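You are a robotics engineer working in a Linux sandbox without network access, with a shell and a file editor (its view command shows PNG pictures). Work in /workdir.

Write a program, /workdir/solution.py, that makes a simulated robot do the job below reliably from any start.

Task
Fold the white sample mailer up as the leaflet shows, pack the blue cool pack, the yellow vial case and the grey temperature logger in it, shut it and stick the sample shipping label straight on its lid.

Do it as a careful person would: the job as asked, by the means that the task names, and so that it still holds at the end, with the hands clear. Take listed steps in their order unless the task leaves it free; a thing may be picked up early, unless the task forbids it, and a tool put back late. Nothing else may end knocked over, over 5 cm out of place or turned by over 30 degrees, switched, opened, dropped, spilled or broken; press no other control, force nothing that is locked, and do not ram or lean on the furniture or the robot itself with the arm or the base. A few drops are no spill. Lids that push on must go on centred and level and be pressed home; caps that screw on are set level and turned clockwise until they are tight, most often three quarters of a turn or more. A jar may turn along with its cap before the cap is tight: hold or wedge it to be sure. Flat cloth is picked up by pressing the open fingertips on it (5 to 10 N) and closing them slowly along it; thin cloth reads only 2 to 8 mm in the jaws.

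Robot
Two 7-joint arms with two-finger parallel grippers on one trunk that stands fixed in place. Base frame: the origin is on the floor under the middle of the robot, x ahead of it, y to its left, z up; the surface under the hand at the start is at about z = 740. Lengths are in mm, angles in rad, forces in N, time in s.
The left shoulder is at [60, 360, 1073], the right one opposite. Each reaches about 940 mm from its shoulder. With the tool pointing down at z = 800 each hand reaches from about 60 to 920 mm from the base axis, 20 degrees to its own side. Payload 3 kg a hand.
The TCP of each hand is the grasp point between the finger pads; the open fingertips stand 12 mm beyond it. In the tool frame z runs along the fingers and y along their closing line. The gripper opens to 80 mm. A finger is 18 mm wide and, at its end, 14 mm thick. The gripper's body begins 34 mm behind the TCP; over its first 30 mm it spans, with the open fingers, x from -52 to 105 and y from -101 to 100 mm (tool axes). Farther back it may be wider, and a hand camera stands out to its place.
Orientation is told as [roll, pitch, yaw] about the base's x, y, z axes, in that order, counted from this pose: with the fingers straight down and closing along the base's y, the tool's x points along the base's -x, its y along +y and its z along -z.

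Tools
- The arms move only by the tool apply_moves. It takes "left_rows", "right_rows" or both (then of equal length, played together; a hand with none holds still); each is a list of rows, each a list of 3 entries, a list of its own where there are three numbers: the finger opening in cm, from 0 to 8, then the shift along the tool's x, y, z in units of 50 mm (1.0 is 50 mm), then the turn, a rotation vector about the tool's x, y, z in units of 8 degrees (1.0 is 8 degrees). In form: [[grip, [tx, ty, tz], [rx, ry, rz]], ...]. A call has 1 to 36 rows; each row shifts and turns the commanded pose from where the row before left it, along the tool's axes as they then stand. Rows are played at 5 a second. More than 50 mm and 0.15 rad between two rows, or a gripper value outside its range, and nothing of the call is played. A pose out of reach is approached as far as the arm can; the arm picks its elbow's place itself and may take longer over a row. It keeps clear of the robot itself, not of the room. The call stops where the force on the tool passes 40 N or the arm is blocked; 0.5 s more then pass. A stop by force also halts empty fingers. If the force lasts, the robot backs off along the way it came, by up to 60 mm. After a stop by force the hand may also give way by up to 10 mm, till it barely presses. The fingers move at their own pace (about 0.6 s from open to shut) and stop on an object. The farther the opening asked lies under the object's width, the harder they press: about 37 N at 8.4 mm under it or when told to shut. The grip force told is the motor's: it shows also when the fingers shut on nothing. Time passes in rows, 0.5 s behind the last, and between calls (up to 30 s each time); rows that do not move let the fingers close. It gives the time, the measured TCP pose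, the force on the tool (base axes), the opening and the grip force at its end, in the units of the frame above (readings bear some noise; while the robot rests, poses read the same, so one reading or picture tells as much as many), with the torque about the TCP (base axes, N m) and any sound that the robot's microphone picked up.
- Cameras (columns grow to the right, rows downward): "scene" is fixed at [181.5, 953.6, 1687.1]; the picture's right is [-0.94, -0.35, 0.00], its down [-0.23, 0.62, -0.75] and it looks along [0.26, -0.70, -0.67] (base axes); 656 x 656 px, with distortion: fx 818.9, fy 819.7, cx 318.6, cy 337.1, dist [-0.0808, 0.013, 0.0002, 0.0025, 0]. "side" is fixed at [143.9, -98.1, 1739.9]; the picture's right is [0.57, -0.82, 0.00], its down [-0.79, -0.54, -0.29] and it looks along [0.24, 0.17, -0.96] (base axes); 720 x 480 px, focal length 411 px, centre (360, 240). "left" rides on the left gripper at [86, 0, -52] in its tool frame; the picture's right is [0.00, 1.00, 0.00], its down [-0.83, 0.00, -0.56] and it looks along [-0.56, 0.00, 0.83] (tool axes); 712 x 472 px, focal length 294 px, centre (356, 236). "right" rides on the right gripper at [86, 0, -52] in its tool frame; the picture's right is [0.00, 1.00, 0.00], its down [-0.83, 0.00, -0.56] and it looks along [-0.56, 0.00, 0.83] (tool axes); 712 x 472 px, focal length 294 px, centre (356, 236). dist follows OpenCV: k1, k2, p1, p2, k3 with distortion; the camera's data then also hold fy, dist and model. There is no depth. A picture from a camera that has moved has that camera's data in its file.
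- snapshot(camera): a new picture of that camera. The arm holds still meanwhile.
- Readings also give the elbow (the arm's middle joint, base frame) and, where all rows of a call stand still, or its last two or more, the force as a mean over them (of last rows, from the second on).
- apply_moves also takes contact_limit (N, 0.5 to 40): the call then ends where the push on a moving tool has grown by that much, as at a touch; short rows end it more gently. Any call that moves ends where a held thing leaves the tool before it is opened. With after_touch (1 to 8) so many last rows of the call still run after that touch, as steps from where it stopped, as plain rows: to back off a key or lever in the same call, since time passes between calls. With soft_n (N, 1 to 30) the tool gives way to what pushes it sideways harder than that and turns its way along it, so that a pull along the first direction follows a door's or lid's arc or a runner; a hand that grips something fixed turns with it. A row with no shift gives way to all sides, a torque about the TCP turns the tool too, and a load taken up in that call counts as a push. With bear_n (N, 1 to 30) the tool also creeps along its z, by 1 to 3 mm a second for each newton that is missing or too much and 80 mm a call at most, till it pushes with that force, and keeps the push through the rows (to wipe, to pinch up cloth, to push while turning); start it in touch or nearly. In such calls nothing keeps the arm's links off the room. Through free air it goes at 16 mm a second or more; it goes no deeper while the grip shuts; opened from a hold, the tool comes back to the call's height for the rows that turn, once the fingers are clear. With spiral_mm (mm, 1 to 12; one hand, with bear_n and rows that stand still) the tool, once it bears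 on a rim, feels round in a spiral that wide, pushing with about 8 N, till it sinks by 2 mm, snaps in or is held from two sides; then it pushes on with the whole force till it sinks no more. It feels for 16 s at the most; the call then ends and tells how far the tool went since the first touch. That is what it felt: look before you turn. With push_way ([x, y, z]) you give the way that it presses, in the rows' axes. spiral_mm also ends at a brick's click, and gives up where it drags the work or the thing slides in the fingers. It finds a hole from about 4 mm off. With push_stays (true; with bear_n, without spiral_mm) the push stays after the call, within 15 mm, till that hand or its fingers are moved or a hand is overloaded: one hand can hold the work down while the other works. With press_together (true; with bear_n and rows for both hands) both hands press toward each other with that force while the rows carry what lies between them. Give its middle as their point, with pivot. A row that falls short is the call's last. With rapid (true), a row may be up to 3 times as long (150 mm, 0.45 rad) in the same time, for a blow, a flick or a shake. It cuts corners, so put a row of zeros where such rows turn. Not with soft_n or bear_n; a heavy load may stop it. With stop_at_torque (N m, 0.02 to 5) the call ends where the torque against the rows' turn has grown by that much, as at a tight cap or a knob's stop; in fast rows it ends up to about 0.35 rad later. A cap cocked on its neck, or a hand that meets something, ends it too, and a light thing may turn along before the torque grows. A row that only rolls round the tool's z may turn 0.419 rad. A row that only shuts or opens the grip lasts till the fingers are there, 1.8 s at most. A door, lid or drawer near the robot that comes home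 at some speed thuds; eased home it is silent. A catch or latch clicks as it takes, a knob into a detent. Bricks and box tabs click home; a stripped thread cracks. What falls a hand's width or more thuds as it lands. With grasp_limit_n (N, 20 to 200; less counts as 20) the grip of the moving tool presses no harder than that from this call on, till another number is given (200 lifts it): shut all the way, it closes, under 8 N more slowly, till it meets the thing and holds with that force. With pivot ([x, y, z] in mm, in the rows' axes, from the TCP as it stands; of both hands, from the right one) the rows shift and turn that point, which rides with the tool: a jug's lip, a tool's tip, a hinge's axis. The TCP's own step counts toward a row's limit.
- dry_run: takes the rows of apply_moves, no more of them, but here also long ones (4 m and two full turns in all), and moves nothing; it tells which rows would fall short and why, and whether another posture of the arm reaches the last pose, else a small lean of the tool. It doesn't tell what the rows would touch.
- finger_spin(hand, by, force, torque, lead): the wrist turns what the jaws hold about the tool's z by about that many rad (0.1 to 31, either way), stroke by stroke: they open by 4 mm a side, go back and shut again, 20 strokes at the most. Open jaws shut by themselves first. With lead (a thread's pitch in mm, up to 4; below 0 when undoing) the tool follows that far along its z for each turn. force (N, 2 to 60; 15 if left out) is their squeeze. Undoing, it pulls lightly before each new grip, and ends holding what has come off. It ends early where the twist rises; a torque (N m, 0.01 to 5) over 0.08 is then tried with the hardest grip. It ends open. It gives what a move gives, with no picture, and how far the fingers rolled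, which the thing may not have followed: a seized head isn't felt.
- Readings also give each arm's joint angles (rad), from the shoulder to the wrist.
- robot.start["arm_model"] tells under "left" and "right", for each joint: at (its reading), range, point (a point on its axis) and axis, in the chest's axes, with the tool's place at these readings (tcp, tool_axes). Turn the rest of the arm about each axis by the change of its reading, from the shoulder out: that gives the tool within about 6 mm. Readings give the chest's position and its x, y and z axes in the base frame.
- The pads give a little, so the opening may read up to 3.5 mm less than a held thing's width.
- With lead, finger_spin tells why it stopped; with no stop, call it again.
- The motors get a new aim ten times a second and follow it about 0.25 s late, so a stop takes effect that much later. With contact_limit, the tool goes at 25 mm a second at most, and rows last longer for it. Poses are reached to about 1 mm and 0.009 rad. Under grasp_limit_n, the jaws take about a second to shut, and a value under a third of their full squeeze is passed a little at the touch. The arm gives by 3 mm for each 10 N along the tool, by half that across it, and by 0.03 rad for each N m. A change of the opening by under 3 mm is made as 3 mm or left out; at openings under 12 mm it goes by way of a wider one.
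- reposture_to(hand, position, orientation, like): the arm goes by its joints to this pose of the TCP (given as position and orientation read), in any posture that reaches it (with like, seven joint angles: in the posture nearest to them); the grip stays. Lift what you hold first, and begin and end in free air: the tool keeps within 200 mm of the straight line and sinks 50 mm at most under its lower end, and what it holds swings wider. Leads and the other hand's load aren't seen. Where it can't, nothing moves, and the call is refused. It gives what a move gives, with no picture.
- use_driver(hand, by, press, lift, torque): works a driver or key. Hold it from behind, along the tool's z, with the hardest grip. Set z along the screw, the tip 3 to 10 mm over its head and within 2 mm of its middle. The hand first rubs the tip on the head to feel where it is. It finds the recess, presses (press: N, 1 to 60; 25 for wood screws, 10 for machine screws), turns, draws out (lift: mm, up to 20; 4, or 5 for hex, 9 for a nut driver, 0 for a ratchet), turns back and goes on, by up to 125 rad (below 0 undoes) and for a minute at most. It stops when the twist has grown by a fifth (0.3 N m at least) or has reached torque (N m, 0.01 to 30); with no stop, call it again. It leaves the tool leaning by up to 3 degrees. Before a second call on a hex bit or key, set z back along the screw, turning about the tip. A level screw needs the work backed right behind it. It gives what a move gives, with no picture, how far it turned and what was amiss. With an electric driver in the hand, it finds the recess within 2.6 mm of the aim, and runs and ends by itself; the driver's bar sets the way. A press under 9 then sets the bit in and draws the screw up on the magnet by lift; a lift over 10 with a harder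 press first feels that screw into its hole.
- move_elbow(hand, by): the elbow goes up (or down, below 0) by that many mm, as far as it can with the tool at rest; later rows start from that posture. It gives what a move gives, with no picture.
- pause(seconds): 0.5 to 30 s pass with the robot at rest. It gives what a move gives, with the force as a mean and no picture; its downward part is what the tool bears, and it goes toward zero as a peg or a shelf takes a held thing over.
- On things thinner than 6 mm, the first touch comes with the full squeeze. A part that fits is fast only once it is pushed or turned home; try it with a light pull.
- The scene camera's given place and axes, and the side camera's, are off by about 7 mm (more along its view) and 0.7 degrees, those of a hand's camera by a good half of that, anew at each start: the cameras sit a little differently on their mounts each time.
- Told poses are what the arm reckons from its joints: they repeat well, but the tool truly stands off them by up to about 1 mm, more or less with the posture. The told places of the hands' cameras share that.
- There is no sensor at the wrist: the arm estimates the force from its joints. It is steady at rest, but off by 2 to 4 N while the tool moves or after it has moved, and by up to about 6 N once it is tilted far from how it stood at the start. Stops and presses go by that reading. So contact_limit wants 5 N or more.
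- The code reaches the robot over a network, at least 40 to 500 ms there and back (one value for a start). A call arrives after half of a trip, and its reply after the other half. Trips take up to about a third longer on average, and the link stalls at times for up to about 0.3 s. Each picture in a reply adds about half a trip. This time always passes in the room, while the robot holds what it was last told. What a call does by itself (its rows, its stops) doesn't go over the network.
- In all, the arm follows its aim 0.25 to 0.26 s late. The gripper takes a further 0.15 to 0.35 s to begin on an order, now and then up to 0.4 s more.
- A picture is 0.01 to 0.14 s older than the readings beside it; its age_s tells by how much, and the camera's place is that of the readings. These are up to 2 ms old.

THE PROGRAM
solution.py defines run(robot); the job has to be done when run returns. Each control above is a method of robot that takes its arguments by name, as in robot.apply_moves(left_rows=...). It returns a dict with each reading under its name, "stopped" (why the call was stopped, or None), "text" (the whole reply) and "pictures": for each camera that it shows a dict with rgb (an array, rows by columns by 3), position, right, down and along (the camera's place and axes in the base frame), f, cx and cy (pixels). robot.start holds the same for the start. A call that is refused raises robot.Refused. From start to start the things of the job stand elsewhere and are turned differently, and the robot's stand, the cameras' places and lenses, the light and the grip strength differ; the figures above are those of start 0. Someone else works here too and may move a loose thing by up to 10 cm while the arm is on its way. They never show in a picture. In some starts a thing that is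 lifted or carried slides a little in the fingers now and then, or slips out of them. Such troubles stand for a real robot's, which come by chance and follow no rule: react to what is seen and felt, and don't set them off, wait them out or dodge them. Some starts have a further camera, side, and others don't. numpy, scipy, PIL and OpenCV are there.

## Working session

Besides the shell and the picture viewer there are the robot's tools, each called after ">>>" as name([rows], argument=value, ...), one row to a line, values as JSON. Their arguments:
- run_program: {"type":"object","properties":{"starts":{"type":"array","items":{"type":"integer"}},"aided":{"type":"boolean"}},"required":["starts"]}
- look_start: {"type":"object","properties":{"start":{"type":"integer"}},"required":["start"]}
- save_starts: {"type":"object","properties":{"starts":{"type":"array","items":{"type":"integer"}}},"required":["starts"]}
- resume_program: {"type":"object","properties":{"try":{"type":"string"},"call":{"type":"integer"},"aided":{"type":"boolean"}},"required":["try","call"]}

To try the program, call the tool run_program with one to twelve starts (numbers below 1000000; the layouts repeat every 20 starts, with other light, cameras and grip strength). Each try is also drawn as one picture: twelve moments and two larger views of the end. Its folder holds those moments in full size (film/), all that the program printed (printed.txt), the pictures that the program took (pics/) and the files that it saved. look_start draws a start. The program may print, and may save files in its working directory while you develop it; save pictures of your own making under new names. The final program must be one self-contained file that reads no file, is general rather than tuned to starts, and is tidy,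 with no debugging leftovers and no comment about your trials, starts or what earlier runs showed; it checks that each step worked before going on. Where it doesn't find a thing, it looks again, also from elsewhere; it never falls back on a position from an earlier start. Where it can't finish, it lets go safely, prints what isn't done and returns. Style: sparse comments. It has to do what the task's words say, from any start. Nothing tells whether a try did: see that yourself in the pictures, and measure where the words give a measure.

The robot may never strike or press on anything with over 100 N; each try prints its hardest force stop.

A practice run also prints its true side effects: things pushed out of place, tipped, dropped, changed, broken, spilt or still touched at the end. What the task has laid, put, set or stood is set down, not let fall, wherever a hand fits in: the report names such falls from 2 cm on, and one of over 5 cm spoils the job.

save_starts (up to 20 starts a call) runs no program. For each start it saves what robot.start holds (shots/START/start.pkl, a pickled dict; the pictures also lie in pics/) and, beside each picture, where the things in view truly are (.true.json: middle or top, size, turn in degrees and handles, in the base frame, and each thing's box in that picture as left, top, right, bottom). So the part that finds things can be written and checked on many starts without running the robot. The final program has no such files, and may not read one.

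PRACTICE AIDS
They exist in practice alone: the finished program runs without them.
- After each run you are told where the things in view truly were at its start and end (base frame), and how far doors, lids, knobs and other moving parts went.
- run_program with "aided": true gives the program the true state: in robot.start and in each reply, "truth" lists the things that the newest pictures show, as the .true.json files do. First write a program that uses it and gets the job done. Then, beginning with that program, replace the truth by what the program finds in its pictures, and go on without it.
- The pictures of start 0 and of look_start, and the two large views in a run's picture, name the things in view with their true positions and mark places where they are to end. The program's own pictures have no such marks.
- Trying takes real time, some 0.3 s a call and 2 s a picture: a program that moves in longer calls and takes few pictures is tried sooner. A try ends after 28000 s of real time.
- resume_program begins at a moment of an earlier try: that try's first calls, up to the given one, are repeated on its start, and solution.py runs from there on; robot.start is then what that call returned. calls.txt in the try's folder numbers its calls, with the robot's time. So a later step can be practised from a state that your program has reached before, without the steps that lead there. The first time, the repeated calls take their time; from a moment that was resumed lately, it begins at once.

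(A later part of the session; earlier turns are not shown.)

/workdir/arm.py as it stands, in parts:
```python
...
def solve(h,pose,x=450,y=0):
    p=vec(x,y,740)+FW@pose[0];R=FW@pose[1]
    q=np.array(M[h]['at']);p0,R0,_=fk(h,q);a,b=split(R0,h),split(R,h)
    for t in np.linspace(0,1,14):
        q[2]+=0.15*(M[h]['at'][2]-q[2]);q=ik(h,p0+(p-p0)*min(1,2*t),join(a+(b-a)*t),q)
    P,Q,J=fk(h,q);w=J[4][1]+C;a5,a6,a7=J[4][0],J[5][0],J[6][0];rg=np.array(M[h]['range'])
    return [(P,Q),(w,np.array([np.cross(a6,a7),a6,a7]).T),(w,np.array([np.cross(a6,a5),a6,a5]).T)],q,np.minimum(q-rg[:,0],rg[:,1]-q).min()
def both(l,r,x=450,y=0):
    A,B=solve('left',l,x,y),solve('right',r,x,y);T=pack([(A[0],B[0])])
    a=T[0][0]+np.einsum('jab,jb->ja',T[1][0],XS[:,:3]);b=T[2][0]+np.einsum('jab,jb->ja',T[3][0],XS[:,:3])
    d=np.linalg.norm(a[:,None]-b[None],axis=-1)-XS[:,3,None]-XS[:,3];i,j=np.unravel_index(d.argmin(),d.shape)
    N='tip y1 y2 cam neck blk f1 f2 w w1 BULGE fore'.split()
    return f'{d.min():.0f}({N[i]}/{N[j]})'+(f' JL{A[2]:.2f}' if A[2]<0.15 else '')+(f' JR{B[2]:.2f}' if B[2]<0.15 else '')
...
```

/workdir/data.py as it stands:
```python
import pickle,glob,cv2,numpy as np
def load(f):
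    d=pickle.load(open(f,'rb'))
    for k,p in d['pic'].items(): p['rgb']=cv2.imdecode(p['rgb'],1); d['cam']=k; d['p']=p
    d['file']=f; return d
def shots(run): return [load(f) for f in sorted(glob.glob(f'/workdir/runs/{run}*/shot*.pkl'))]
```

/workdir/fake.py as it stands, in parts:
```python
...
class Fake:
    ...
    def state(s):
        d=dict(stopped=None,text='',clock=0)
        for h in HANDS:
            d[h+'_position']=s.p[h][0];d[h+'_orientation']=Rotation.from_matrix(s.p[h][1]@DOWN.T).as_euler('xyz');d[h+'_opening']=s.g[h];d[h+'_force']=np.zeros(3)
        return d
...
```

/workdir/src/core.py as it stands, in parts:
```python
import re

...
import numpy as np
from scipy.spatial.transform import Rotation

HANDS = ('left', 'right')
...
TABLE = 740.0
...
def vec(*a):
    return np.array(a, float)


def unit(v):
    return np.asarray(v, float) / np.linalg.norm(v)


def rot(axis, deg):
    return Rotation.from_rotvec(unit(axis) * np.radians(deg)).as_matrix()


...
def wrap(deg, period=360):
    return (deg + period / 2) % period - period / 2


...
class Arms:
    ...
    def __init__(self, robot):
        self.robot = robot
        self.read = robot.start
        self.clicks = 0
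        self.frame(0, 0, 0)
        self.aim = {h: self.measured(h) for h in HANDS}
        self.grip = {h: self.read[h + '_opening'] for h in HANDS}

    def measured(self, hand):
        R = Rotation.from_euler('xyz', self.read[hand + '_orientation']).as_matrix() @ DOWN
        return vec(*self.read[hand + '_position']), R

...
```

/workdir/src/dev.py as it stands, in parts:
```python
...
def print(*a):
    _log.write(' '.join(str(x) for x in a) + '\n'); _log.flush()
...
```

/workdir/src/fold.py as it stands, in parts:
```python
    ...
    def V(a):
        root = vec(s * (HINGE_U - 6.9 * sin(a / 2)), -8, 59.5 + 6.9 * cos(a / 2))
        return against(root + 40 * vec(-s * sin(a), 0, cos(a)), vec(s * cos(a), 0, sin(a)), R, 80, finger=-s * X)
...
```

View /workdir/v/a.png

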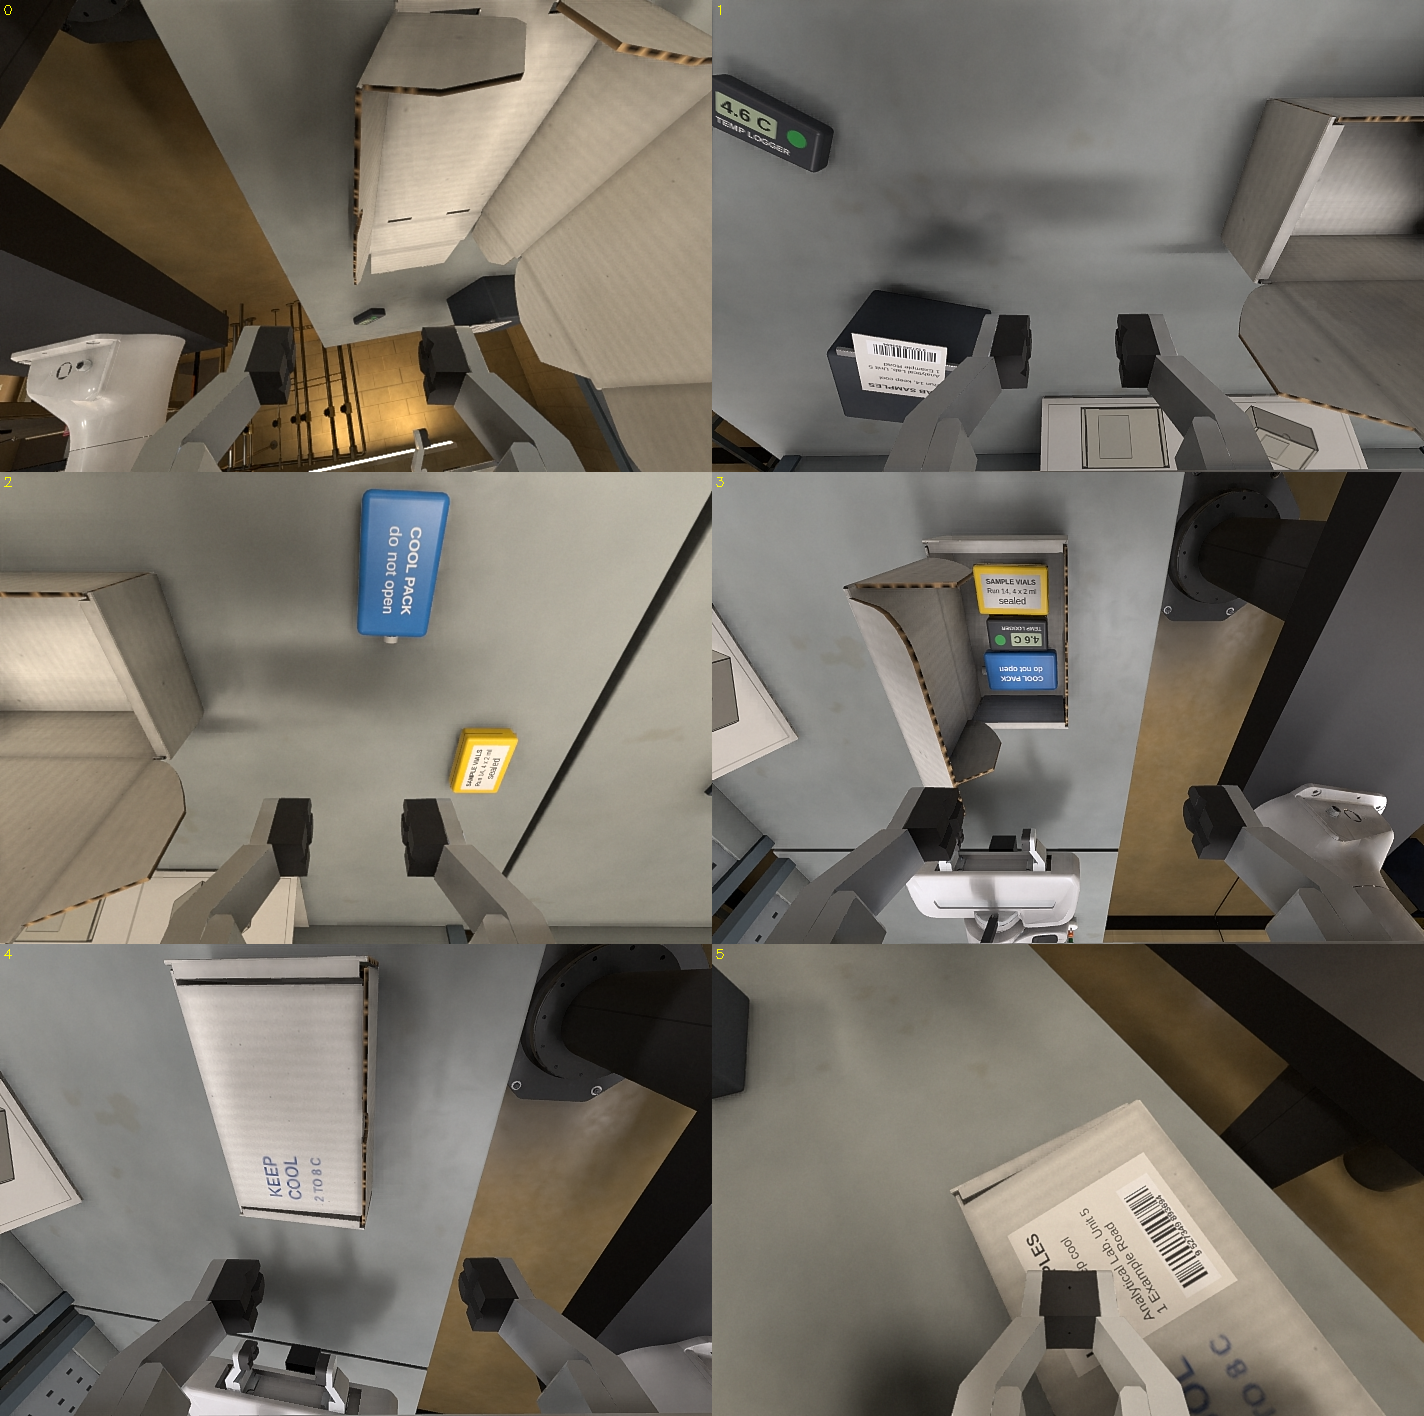

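```bash
cd /workdir; cat > src/sight.py <<'E'


SIDE = {'right': 1, 'left': -1}
OTHER = {'right': 'left', 'left': 'right'}
HINGE_V, HINGE_U, EAR_U, CARD = 56.5, 93.3, 90.5, 1.5
BRIGHT, WARM, BLUE, YELLOW = vec(1, 1, 1) / 3, vec(1, -0.7, -0.3), vec(-1, 0, 1), vec(0.5, 0.5, -1)


def placed(points, pose):
    return np.asarray(points) @ rot(Z, pose[2]).T + vec(pose[0], pose[1], TABLE)


def corners(half_u, half_v, z=0, v=0):
    return vec((-half_u, v - half_v, z), (half_u, v - half_v, z), (half_u, v + half_v, z), (-half_u, v + half_v, z))


def along(line, step):
    """Evenly spread spots on a polyline, each with the line's direction there."""
    spots, ways = [], []
    for a, b in zip(line, line[1:]):
        n = max(1, int(np.linalg.norm(b - a) / step))
        spots += [a + (b - a) * (k + 0.5) / n for k in range(n)]
        ways += [unit(b - a)] * n
    return vec(*spots), vec(*ways)


class View:
    """A hand camera's picture, as the logarithm of its colours, with the fingers masked."""

    def __init__(self, picture, hand, opening, mount):
        self.hand, self.picture, self.mount = hand, picture, mount
        self.log = np.log(cv2.GaussianBlur(picture['rgb'].astype('f4'), (0, 0), 0.8) + 6)
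        self.f, self.middle = picture['f'], vec(picture['cx'], picture['cy']) - 0.5
        self.clear = np.zeros(self.log.shape[:2], 'u1')
        self.clear[3:-3, 3:-3] = 1
        to_camera = vec((0, 1, 0), (-0.83, 0, -0.56), (-0.56, 0, 0.83))
        for s in (-1, 1):
            finger = vec(*[(x, s * (opening / 2 + y), z) for x in (-16, 16) for y, z in ((-7, 19), (20, 19), (-7, -45), (38, -45), (34, -20))])
            p = (finger - vec(86, 0, -52)) @ to_camera.T
            cv2.fillConvexPoly(self.clear, cv2.convexHull((self.middle + self.f * p[:, :2] / p[:, 2:]).astype('i4')), 0)

    def camera(self):
        axes, mount = vec(*[self.picture[k] for k in ('right', 'down', 'along')]), self.mount[self.hand]
        return self.picture['position'] + mount[:3] @ axes, Rotation.from_rotvec(np.radians(mount[3:])).as_matrix() @ axes

    def project(self, points):
        eye, axes = self.camera()
        p = (points - eye) @ axes.T
        return self.middle + self.f * p[..., :2] / np.maximum(p[..., 2:], 1)

    def trace(self, points, ways):
        """Where edge spots fall in the picture, and the unit normals there that point off their face."""
        p = self.project(points)
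        t = self.project(points + ways) - p
        return p, t[..., ::-1] * (-1, 1) / (np.linalg.norm(t, axis=-1, keepdims=True) + 1e-9)

    def sample(self, image, p):
        flat = np.clip(p, -9, 9999).astype('f4').reshape(-1, p.shape[-2], 2)
        return cv2.remap(image, flat, None, cv2.INTER_LINEAR).reshape(p.shape[:-1] + image.shape[2:])

    def step(self, p, normal, reach):
        """The colour inside less the colour outside, or zero where the picture doesn't show both."""
        inside, outside = p - reach * normal, p + reach * normal
        seen = self.sample(self.clear, inside) * self.sample(self.clear, outside)
        return (self.sample(self.log, inside) - self.sample(self.log, outside)) * seen[..., None], seen


class Edges(NamedTuple):
    """Spots on edges that run anticlockwise round their face, as the camera sees it."""
    part: np.ndarray
    spots: np.ndarray
    ways: np.ndarray
    signed: np.ndarray
    unsigned: np.ndarray

    def only(self, keep):
        return Edges(*(field[keep] for field in self))

    def response(self, step):
        return (step * self.signed).sum(-1) + self.unsigned * np.abs(step @ BRIGHT)


class Plate:
    """A rigid thing, seen as outlines that each differ from their surroundings in one way."""

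    def __init__(self, *outlines):
        fields = []
        for line, colour in outlines:
            spots, ways = along(vec(*line), max(np.ptp(line, axis=0)) / 14)
            fields.append((np.zeros(len(spots), int), spots, ways, np.tile(colour, (len(spots), 1)), np.zeros(len(spots))))
        self.all = Edges(*map(np.concatenate, zip(*fields)))

    def edges(self, state, view):
        return self.all

    def world(self, state, edges):
        pose = state['x'], state['y'], state['yaw']
        return placed(edges.spots, pose), edges.ways @ rot(Z, pose[2]).T


def loop(points):
    return np.vstack([points, points[:1]])


def mailer_panels():
    """Each panel's parent, the two ends of its crease and its cut edges, on the flat blank."""
    panels = {'base': (None, None, []),
              'front': ('base', [(EAR_U, -HINGE_V), (-EAR_U, -HINGE_V)], [[(s * 11, -113.5), (s * EAR_U, -113.5)] for s in (-1, 1)]),
              'back': ('base', [(-EAR_U, HINGE_V), (EAR_U, HINGE_V)], []),
              'lid': ('back', [(-82, 114.4), (82, 114.4)], []),
              'tuck': ('lid', [(-77, 224.1), (77, 224.1)], [[(s * u, v) for u, v in TUCK] for s in (-1, 1)])}
    for h, s in SIDE.items():
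        def panel(parent, u, v0, v1, *cuts):
            return parent, [(s * u, v) for v in sorted((v0, v1))[::-s]], [[(s * a, b) for a, b in cut] for cut in cuts]
        for wall, t in (('front', -1), ('back', 1)):
            panels[f'{h} {wall} ear'] = panel(wall, EAR_U, t * 59.5, t * 112, [(u, t * v) for u, v in EAR])
        panels[h + ' wall'] = panel('base', HINGE_U, -HINGE_V, HINGE_V, *[[(HINGE_U, t * 57.5), (151.3, t * 57.5)] for t in (-1, 1)])
        panels[h + ' top'] = panel(h + ' wall', 151.3, -54, 54)
        panels[h + ' inner'] = panel(h + ' top', 158.2, -53.5, 53.5, [(158.2, -53.5), (213.3, -50.5), (213.3, 50.5), (158.2, 53.5)])
        panels[h + ' wing'] = panel('lid', 82, 116, 217, WING)
    return panels


EAR = [(EAR_U, 59.5), (142, 59.5), (142, 96), (117, 112), (EAR_U, 112)]
WING = [(82, 116), (100, 124), (115, 140), (131, 165), (131, 200), (82, 217)]
TUCK = [(77, 224.1), (77, 255), (71, 269.5), (57, 275.5), (0, 275.5)]


class Mailer:
    """The mailer as panels on creases; a state gives its place and each crease's angle."""

    def __init__(self):
        self.panels = mailer_panels()
        self.names = list(self.panels)
        lift = lambda line: np.column_stack([line, np.full(len(line), CARD)])
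        self.crease = {n: lift(crease) for n, (parent, crease, _) in self.panels.items() if parent}
        self.hull, rows = {}, []
        for k, (name, (parent, _, cuts)) in enumerate(self.panels.items()):
            lines = [(lift(cut), -1) for cut in cuts]
            lines += [(line, self.names.index(n)) for n, line in self.crease.items() if name in (n, self.panels[n][0])]
            outline = np.vstack([line for line, _ in lines])
            self.hull[name] = lift(cv2.convexHull(outline[:, :2].astype('f4'))[:, 0])
            for line, joint in lines:
                spots, ways = along(line, 7)
                ways *= np.sign(np.cross(spots - outline.mean(0), ways)[:, 2:])
                rows.append((np.full(len(spots), k), np.full(len(spots), joint), spots, ways))
        self.part, self.joint, self.spots, self.ways = map(np.concatenate, zip(*rows))

    def frames(self, state):
        turn, shift = [rot(Z, state['yaw'])], [vec(state['x'], state['y'], TABLE)]
        for name, (a, b) in self.crease.items():
            parent, fold = self.names.index(self.panels[name][0]), rot(b - a, state[name])
            shift.append(shift[parent] + turn[parent] @ (a - fold @ a))
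            turn.append(turn[parent] @ fold)
        return vec(*turn), vec(*shift)

    def world(self, state, edges):
        turn, shift = self.frames(state)
        return np.einsum('nij,nj->ni', turn[edges.part], edges.spots) + shift[edges.part], np.einsum('nij,nj->ni', turn[edges.part], edges.ways)

    def depth(self, state, eye, points):
        """For each point and panel, how far behind the point the sight line meets the panel."""
        behind = []
        for hull, turn, shift in zip(self.hull.values(), *self.frames(state)):
            start, ray = (eye - shift) @ turn, (points - eye) @ turn
            t = (CARD - start[2]) / (ray[:, 2] + 1e-9)
            hit = (start + t[:, None] * ray)[:, None] - hull
            inside = (np.cross(np.roll(hull, -1, 0) - hull, hit)[..., 2] > 0).all(1) & (t > 0)
            behind.append(np.where(inside, (t - 1) * np.linalg.norm(ray, axis=1), np.inf))
        return vec(*behind).T

    def edges(self, state, view):
        eye = view.camera()[0]
        turn, shift = self.frames(state)
        ray = np.einsum('kj,kji->ki', eye - shift, turn)[self.part] - self.spots
        ray /= np.linalg.norm(ray, axis=1, keepdims=True)
        face, out, cut = np.sign(ray[:, 2:]), np.cross(self.ways, Z), self.joint < 0
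        fold = np.where(cut, 0, vec(0, *[state[n] for n in self.crease])[self.joint])
        mitre = CARD * np.tan(np.radians(np.clip(fold, -90, 90) / 2))[:, None] * out
        core = cut & ((ray * out).sum(1) > 0.35)
        near = Edges(self.part, self.spots + face * (CARD * Z - mitre), face * self.ways, core[:, None] * BRIGHT * 3, ~core * 4.0)
        far = Edges(self.part, self.spots - face * CARD * Z, -face * self.ways, core[:, None] * BRIGHT * 3, 0.0 * core)
        edges = Edges(*map(np.concatenate, zip(near.only(cut | (np.abs(fold) > 25)), far.only(core))))
        points, ways = self.world(state, edges)
        side = np.cross(ways, eye - points)
        side /= np.linalg.norm(side, axis=1, keepdims=True)
        own = np.arange(len(self.names)) == edges.part[:, None]
        inner, outer = self.depth(state, eye, points - 2 * side), self.depth(state, eye, points + 4 * side)
        hidden = ((np.minimum(inner, outer) < -4) & ~own).any(1)
        rim = np.isinf(outer).all(1) & np.isfinite(inner).any(1)
        return edges._replace(signed=edges.signed + rim[:, None] * WARM * 9).only(~hidden)


def agreement(shape, state, view, edges):
    """How well each edge spot is borne out by the picture, from 0 to 1, and whether it is in sight."""
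    p, normal = view.trace(*shape.world(state, edges))
    step, seen = view.step(p + vec(-1, 0, 1)[:, None, None] * normal, normal, 1.5)
    return np.tanh(np.clip(edges.response(step).max(0) * 1.6, 0, None)), seen.min(0) > 0


def merit(shape, state, views):
    """The share of the edges that the pictures bear out; those out of sight count for little."""
    good, seen = map(np.concatenate, zip(*(agreement(shape, state, v, shape.edges(state, v)) for v in views)))
    return (good * seen).sum() / (seen.sum() + 0.25 * (~seen).sum() + 1e-9)


def search(shape, state, views, reach, yaws, pitch=7, best=6):
    """The likeliest places of a shape within `reach` of the state's, for some changes of its turn."""
    xs, ys = (np.arange(-(r // pitch), r // pitch + 1) * pitch for r in reach)
    shifts = np.stack(np.meshgrid(xs, ys, [0], indexing='ij'), -1).reshape(-1, 1, 3)
    score, centre = np.zeros((len(yaws), len(shifts))), vec(state['x'], state['y'], 0)
    for view in views:
        edges = shape.edges(state, view)
        edges = edges.only(slice(None, None, len(edges.part) // 130 + 1))
        points, ways = shape.world(state, edges)
        wide = np.clip(0.8 * pitch * view.f / np.linalg.norm(points.mean(0) - view.camera()[0]), 2.5, 9)
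        for k, yaw in enumerate(yaws):
            R = rot(Z, yaw)
            step, seen = view.step(*view.trace((points - centre) @ R.T + centre + shifts, ways @ R.T), wide)
            score[k] += (np.tanh(edges.response(step)) - 0.25 * seen).mean(1)
    score = score.reshape(len(yaws), len(xs), len(ys))
    peaks = np.argwhere(score == maximum_filter(score, 5))
    peaks = peaks[np.argsort(-score[tuple(peaks.T)])[:best]]
    return [{**state, 'x': state['x'] + xs[i], 'y': state['y'] + ys[j], 'yaw': state['yaw'] + yaws[k]} for k, i, j in peaks]


def refine(shape, state, views, free, reaches=(9, 5, 3, 2), mount=None):
    """Pulls the shape's edges onto the pictures'. `free` gives the leeway of what may change; a mount is fitted too."""
    hands = HANDS if mount else ()
    leeway = vec(*free.values(), *[3, 3, 3, 0.4, 0.4, 0.4] * len(hands))
    x = vec(*[state[k] for k in free], *[m for h in hands for m in mount[h]])
    prior = np.where(np.arange(len(x)) < len(free), x, 0)

    def take(x):
        for k, h in enumerate(hands):
            mount[h] = x[len(free):].reshape(-1, 6)[k]
        return {**state, **dict(zip(free, x))}

    for reach in reaches:
        now, matches = take(x), []
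        for view in views:
            edges = shape.edges(now, view)
            p, normal = view.trace(*shape.world(now, edges))
            offsets = np.arange(-reach - 0.5, reach + 1, 0.5)
            step, seen = view.step(p + offsets[:, None, None] * normal, normal, 1.2)
            response = edges.response(step)
            peak = np.pad((response[1:-1] >= response[2:]) & (response[1:-1] > response[:-2]), ((1, 1), (0, 0)))
            worth = peak * np.tanh(2 * response) * np.exp(-0.7 * (offsets[:, None] / reach) ** 2)
            weight = worth.max(0) * seen.min(0)
            matches.append((view, edges, p + offsets[worth.argmax(0), None] * normal, normal, weight * (weight > 0.15)))

        def misses(x):
            now = take(x)
            return np.concatenate([((v.project(shape.world(now, e)[0]) - goal) * n).sum(1) for v, e, goal, n, _ in matches])

        base, miss = np.concatenate([m[-1] for m in matches]), misses(x)
        J = vec(*[(misses(x + 0.05 * e) - miss) / 0.05 for e in np.eye(len(x))]).T
        change = 0 * x
        for scale in reach * vec(1, 0.6, 0.4, 0.3, 0.3):
            w = 0.1 * base / (1 + ((miss + J @ change) / scale) ** 2) ** 2
            change = np.linalg.solve(J.T @ (w[:, None] * J) + np.diag(leeway ** -2), (prior - x) / leeway ** 2 - J.T @ (w * miss))
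        x = x + change
    return take(x)


PLACE = {'x': 100, 'y': 100, 'yaw': 50}


def locate(shape, state, views, reach, yaws, pitch=7):
    found = [refine(shape, s, views, PLACE) for s in search(shape, state, views, reach, yaws, pitch)]
    return max(((merit(shape, s, views), s) for s in found), key=lambda pair: pair[0])
E
sed -i 's/^import re$/import re\nfrom typing import NamedTuple/; s/^from scipy.spatial.transform import Rotation/from scipy.ndimage import maximum_filter\nfrom scipy.spatial.transform import Rotation/' src/core.py
cat > eng.py <<'E'
from data import *
exec(open('/workdir/src/core.py').read()+open('/workdir/src/sight.py').read())
np.set_printoptions(precision=2,suppress=True,linewidth=200)
M=Mailer(); FLAT={n:0.0 for n in M.crease}
def view(s,mount): return View(s['p'],s['cam'],s['read'][s['cam']+'_opening'],mount)
def tpose(t): return dict(x=t['centre'][0],y=t['centre'][1],yaw=t['yaw'])
def draw(shape,state,v,k=2):
    im=cv2.resize(v.picture['rgb'][...,::-1],None,fx=k,fy=k,interpolation=cv2.INTER_CUBIC); im[cv2.resize(v.clear,None,fx=k,fy=k)==0]//=2
    e=shape.edges(state,v); g,seen=agreement(shape,state,v,e); p,n=v.trace(*shape.world(state,e))
    for q,a in zip(p,g): cv2.circle(im,tuple(((q+0.5)*k*8-4).astype(int).clip(-9999,99999).tolist()),10,(0,int(255*a),int(255*(1-a))),-1,cv2.LINE_AA,3)
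    return im
E
cat > t1.py <<'E'
from eng import *; import time
for r in (0,3,4,7,12,16,9,25):
    S=shots(f'051_start{r}/'[:-1]); mount={h:np.zeros(6) for h in HANDS}; V=[view(s,mount) for s in S[:8]]
    t=tpose(S[-1]['truth']['white sample mailer']); t0=time.time()
    m,st=locate(M,dict(FLAT,x=520,y=0,yaw=0),V[:2],(230,260),np.arange(0,360,6),14); t1=time.time()
    err=lambda st: vec(st['x']-t['x'],st['y']-t['y'],wrap(st['yaw']-t['yaw']))
    o=f'{r} {m:.2f} {err(st)} {t1-t0:.0f}s'
    st=refine(M,st,V,PLACE,(12,9,5,3,2,2),mount); print(o,err(st),f'{merit(M,st,V):.2f} {time.time()-t1:.1f}s',mount['left'],mount['right'])
    print('   ',*[err(refine(M,st,[v],PLACE))-err(st) for v in V[2:]])
    pickle.dump((st,mount),open(f'v/cal{r}.pkl','wb'))
E
python3 t1.py
```

```text
0 0.74 [ 3.13 -0.98 -0.05] 4s [0.05 1.02 0.01] 0.85 0.6s [-0.76 -2.34  0.76  0.01  0.13 -0.02] [ 0.45 -2.15 -0.93  0.12 -0.05  0.32]
    [-0.06 -0.27 -0.04] [-0.29 -0.1  -0.01] [-0.36 -0.1   0.05] [ 0.04  0.34 -0.04] [ 0.01 -0.   -0.01] [ 0.47  0.2  -0.01]
3 0.71 [ 0.65 -2.59  0.63] 3s [-0.11 -0.49  0.49] 0.85 0.7s [-3.04  0.4   3.73  0.01  0.06  0.33] [ 1.33 -0.45 -1.12  0.1  -0.07 -0.23]
    [-0.06 -0.31 -0.09] [-0.   -0.06 -0.02] [-0.52  0.33 -0.01] [0.18 0.1  0.02] [ 0.12 -0.03 -0.02] [ 0.4   0.67 -0.07]
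4 0.71 [-1.87 -6.6  -0.16] 3s [-0.6   0.96  0.04] 0.89 0.6s [-0.02 -2.25  7.08 -0.46  0.01  0.29] [ 0.25 -0.86 -9.55  0.05  0.11 -0.19]
    [-0.    0.34 -0.14] [ 0.52  0.02 -0.14] [-0.07 -0.24 -0.07] [-0.58  0.3   0.12] [0.09 0.23 0.06] [ 0.04 -0.62  0.04]
7 0.68 [-0.36 -0.88 -0.14] 3s [ 0.59 -0.63  0.35] 0.86 0.7s [-1.69  0.69 -0.05 -0.26 -0.04  0.03] [-0.87  2.46 10.46  0.02  0.32 -0.12]
    [ 0.84 -0.29 -0.06] [-0.07  0.15 -0.11] [ 0.52 -0.87 -0.02] [-0.6   1.49  0.05] [-0.79  0.85 -0.02] [-0.4   0.37  0.1 ]
12 0.44 [ 7.1   6.77 -3.14] 3s [-0.34  0.36 -0.17] 0.85 0.7s [ 2.71  2.29 -0.58  0.44 -0.25 -0.19] [ 4.99  0.88 -0.5   0.22 -0.57  0.12]
    [-0.53 -0.21 -0.06] [-0.38 -0.06 -0.07] [-0.15  0.13  0.06] [ 0.38 -0.16  0.08] [ 0.27 -0.16  0.06] [ 0.16 -0.12  0.  ]
16 0.76 [ 0.42 -0.04 -0.14] 3s [ 0.76  1.53 -0.08] 0.86 0.7s [ 1.19 -1.25  2.42 -0.12  0.09 -0.36] [-0.31  0.54  0.86  0.01  0.02 -0.  ]
    [ 0.6  -1.32 -0.03] [-1.02  0.41 -0.08] [-1.84 -0.78 -0.08] [ 0.45  0.13 -0.07] [0.36 0.   0.02] [0.26 0.63 0.08]
9 0.70 [1.34 4.07 0.4 ] 4s [-0.18 -0.99  0.49] 0.89 0.7s [ 1.36  3.39 -5.87 -0.13  0.12  0.11] [ 1.88  1.8   4.49 -0.07 -0.06 -0.06]
    [-0.03 -0.42 -0.01] [-0.15 -0.02 -0.02] [ 0.28 -0.17  0.09] [0.15 0.44 0.03] [0.12 0.38 0.06] [-0.16  0.1   0.01]
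25 0.81 [ 0.81 -1.29  0.37] 4s [-0.28  0.19  0.33] 0.87 0.7s [-0.14 -2.04  0.07 -0.18  0.1   0.12] [ 2.45 -0.23  1.   -0.15  0.12 -0.51]
    [-0.32 -0.22 -0.16] [-0.11 -0.3  -0.09] [-0.13 -0.07 -0.06] [0.14 0.12 0.15] [0.09 0.21 0.05] [0.02 0.15 0.09]
```

```bash
cd /workdir; ls; ls src; wc -l src/*.py; cat mk.sh; cat src/core.py
```

```text
__pycache__
arm.npy
arm.py
data.py
dry.json
e1.py
e2.py
e3.py
e4.py
eng.py
f1.py
f2.py
f3.py
fake.py
fitarm.py
g1.py
g2.py
geo.py
ik.py
last.sh
lay.py
leaf.py
lg.sh
lib0.py
lid.sh
mk.sh
mont.py
old
pics
r.py
r_full.py
r_lid.py
r_shut.py
rect.py
res.py
runs
shots
solution.py
src
start0
summ.py
t1.py
top.py
v
core.py
dev.py
fold.py
label.py
lid.py
pack.py
sight.py
  166 src/core.py
   60 src/dev.py
  208 src/fold.py
   24 src/label.py
   68 src/lid.py
   31 src/pack.py
  271 src/sight.py
  828 total
cd /workdir; cat src/core.py src/dev.py src/fold.py src/pack.py src/lid.py src/label.py r.py > solution.py; python3 -m py_compile solution.py
import re
from typing import NamedTuple

import cv2
import numpy as np
from scipy.ndimage import maximum_filter
from scipy.spatial.transform import Rotation

HANDS = ('left', 'right')
X, Y, Z = np.eye(3)
DOWN = np.diag([-1.0, 1.0, -1.0])
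TABLE = 740.0
TIP = 12.3


class Trouble(Exception):
    pass


def vec(*a):
    return np.array(a, float)


def unit(v):
    return np.asarray(v, float) / np.linalg.norm(v)


def rot(axis, deg):
    return Rotation.from_rotvec(unit(axis) * np.radians(deg)).as_matrix()


def sin(deg):
    return np.sin(np.radians(deg))


def cos(deg):
    return np.cos(np.radians(deg))


def wrap(deg, period=360):
    return (deg + period / 2) % period - period / 2


def tool(heading, lean=0, toward=0):
    """Fingers down, the camera toward `heading`, the wrist leaning by `lean` toward `toward`."""
    return rot([-sin(toward), cos(toward), 0], lean) @ rot(Z, heading - 180) @ DOWN


def split(R, hand):
    """A tool orientation as lean vector and heading, the heading kept inside the wrist's range."""
    up = -R[:, 2]
    axis = np.cross(Z, up)
    lean = axis * np.arctan2(np.linalg.norm(axis), up[2]) / max(np.linalg.norm(axis), 1e-9)
    x = Rotation.from_rotvec(-lean).apply(R[:, 0])
    middle = 105 if hand == 'left' else 255
    return np.append(lean, middle + wrap(np.degrees(np.arctan2(x[1], x[0])) - middle))


def join(s):
    return Rotation.from_rotvec(s[:3]).as_matrix() @ tool(s[3])


def at(point, R, grip, x=0, y=0):
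    """The pose that puts the spot (x, y) of the fingertips' end face on `point`."""
    return vec(*point) - R @ vec(x, y, TIP), R, grip


def foot(point, R, grip):
    """The pose with the fingertips' middle over `point` and their lowest corner at its height."""
    drop = 9 * abs(R[2, 0]) + (grip / 2 + 14) * abs(R[2, 1])
    return at(vec(*point) + drop * Z, R, grip)


class Arms:
    """Moves the hands through poses given in a work frame on the table."""

    def __init__(self, robot):
        self.robot = robot
        self.read = robot.start
        self.clicks = 0
        self.frame(0, 0, 0)
        self.aim = {h: self.measured(h) for h in HANDS}
        self.grip = {h: self.read[h + '_opening'] for h in HANDS}

    def measured(self, hand):
        R = Rotation.from_euler('xyz', self.read[hand + '_orientation']).as_matrix() @ DOWN
        return vec(*self.read[hand + '_position']), R

    def sync(self, hand):
        self.aim[hand] = self.measured(hand)

    def frame(self, x, y, yaw):
        self.origin, self.axes, self.yaw = vec(x, y, TABLE), rot(Z, yaw), yaw

    def local(self, p):
        return (np.asarray(p) - self.origin) @ self.axes

    def pose(self, hand, shift=(0, 0, 0), grip=None):
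        p, R = self.aim[hand]
        return self.local(p) + shift, self.axes.T @ R, self.grip[hand] if grip is None else grip

    def place(self, hand):
        return self.local(self.read[hand + '_position'])

    def force(self, hand):
        return self.axes.T @ self.read[hand + '_force']

    def steps(self, paths, speed, turn):
        last = {h: self.aim[h] for h in paths}
        out = {h: [] for h in paths}
        for k in range(max(map(len, paths.values()))):
            legs, n = {}, 1
            for h, path in paths.items():
                p, R, grip = path[min(k, len(path) - 1)]
                p, R = self.origin + self.axes @ p, self.axes @ R
                a, b = split(last[h][1], h), split(R, h)
                if abs(wrap(b[3] - a[3])) < 15:
                    b[3] = a[3] + wrap(b[3] - a[3])
                angle = np.degrees(np.linalg.norm(b[:3] - a[:3])) + abs(b[3] - a[3])
                n = max(n, int(np.ceil(5 * max(np.linalg.norm(p - last[h][0]) / min(speed, 240), angle / min(turn, 42)) - 0.02)))
                legs[h] = last[h][0], p, a, b, grip
                last[h] = p, R
            for h, (p0, p, a, b, grip) in legs.items():
                out[h] += [(p0 + (p - p0) * t, join(a + (b - a) * t), grip) for t in np.arange(1, n + 1) / n]
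        return out

    def go(self, *paths, **options):
        why = self.attempt(*paths, **options)
        if why:
            raise Trouble(why)

    def attempt(self, paths, speed=200, turn=40, wait=0, lead=0, loaded=False, **options):
        """Plays each hand's poses in step and returns why that stopped early, if it did."""
        paths = {h: [p] if isinstance(p, tuple) else p for h, p in paths.items()}
        steps = self.steps(paths, speed, turn)
        for h, s in steps.items():
            steps[h] = [(*self.aim[h], s[0][2])] * lead + s + s[-1:] * wait
        done = 0
        while done < len(steps[h]):
            rows = {}
            for h in paths:
                rows[h + '_rows'] = []
                for q, Q, grip in steps[h][done:done + 36]:
                    p, R = self.aim[h]
                    twist = Rotation.from_matrix(R.T @ Q).as_rotvec() / np.radians(8)
                    shift = R.T @ (q - p) / 50
                    shift, twist = shift / max(1, np.linalg.norm(shift) / 0.999), twist / max(1, np.linalg.norm(twist) / 1.07)
                    rows[h + '_rows'].append([float(np.clip(grip / 10, 0, 8)), list(shift), list(twist)])
                    self.aim[h] = p + R @ shift * 50, R @ Rotation.from_rotvec(twist * np.radians(8)).as_matrix()
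                    self.grip[h] = grip
            self.read = self.robot.apply_moves(**rows, **options)
            self.clicks += str(self.read.get('heard') or '').count('click')
            why = self.read['stopped'] or ('out of reach' if 'out of reach' in self.read['text'] else None)
            idle = {g: self.pose(g) for g in HANDS if g not in paths and self.read['stopped']}
            for g in HANDS if self.read['stopped'] else paths if why or 'bear_n' in options else ():
                self.sync(g)
            for g, pose in idle.items():
                if f'{g} hand' not in why and np.linalg.norm(pose[0] - self.pose(g)[0]) > 2:
                    self.attempt({g: pose}, 15)
            if why and (loaded or 'left the tool' not in why):
                return why
            done += int(re.search(r'row (\d+)', why)[1]) if why else 36

    def bear(self, hand, way, newtons, path=None, **options):
        way = self.pose(hand)[1].T @ unit(way)
        return self.attempt({hand: path or self.pose(hand)}, bear_n=newtons, push_way=list(way), **options)
```

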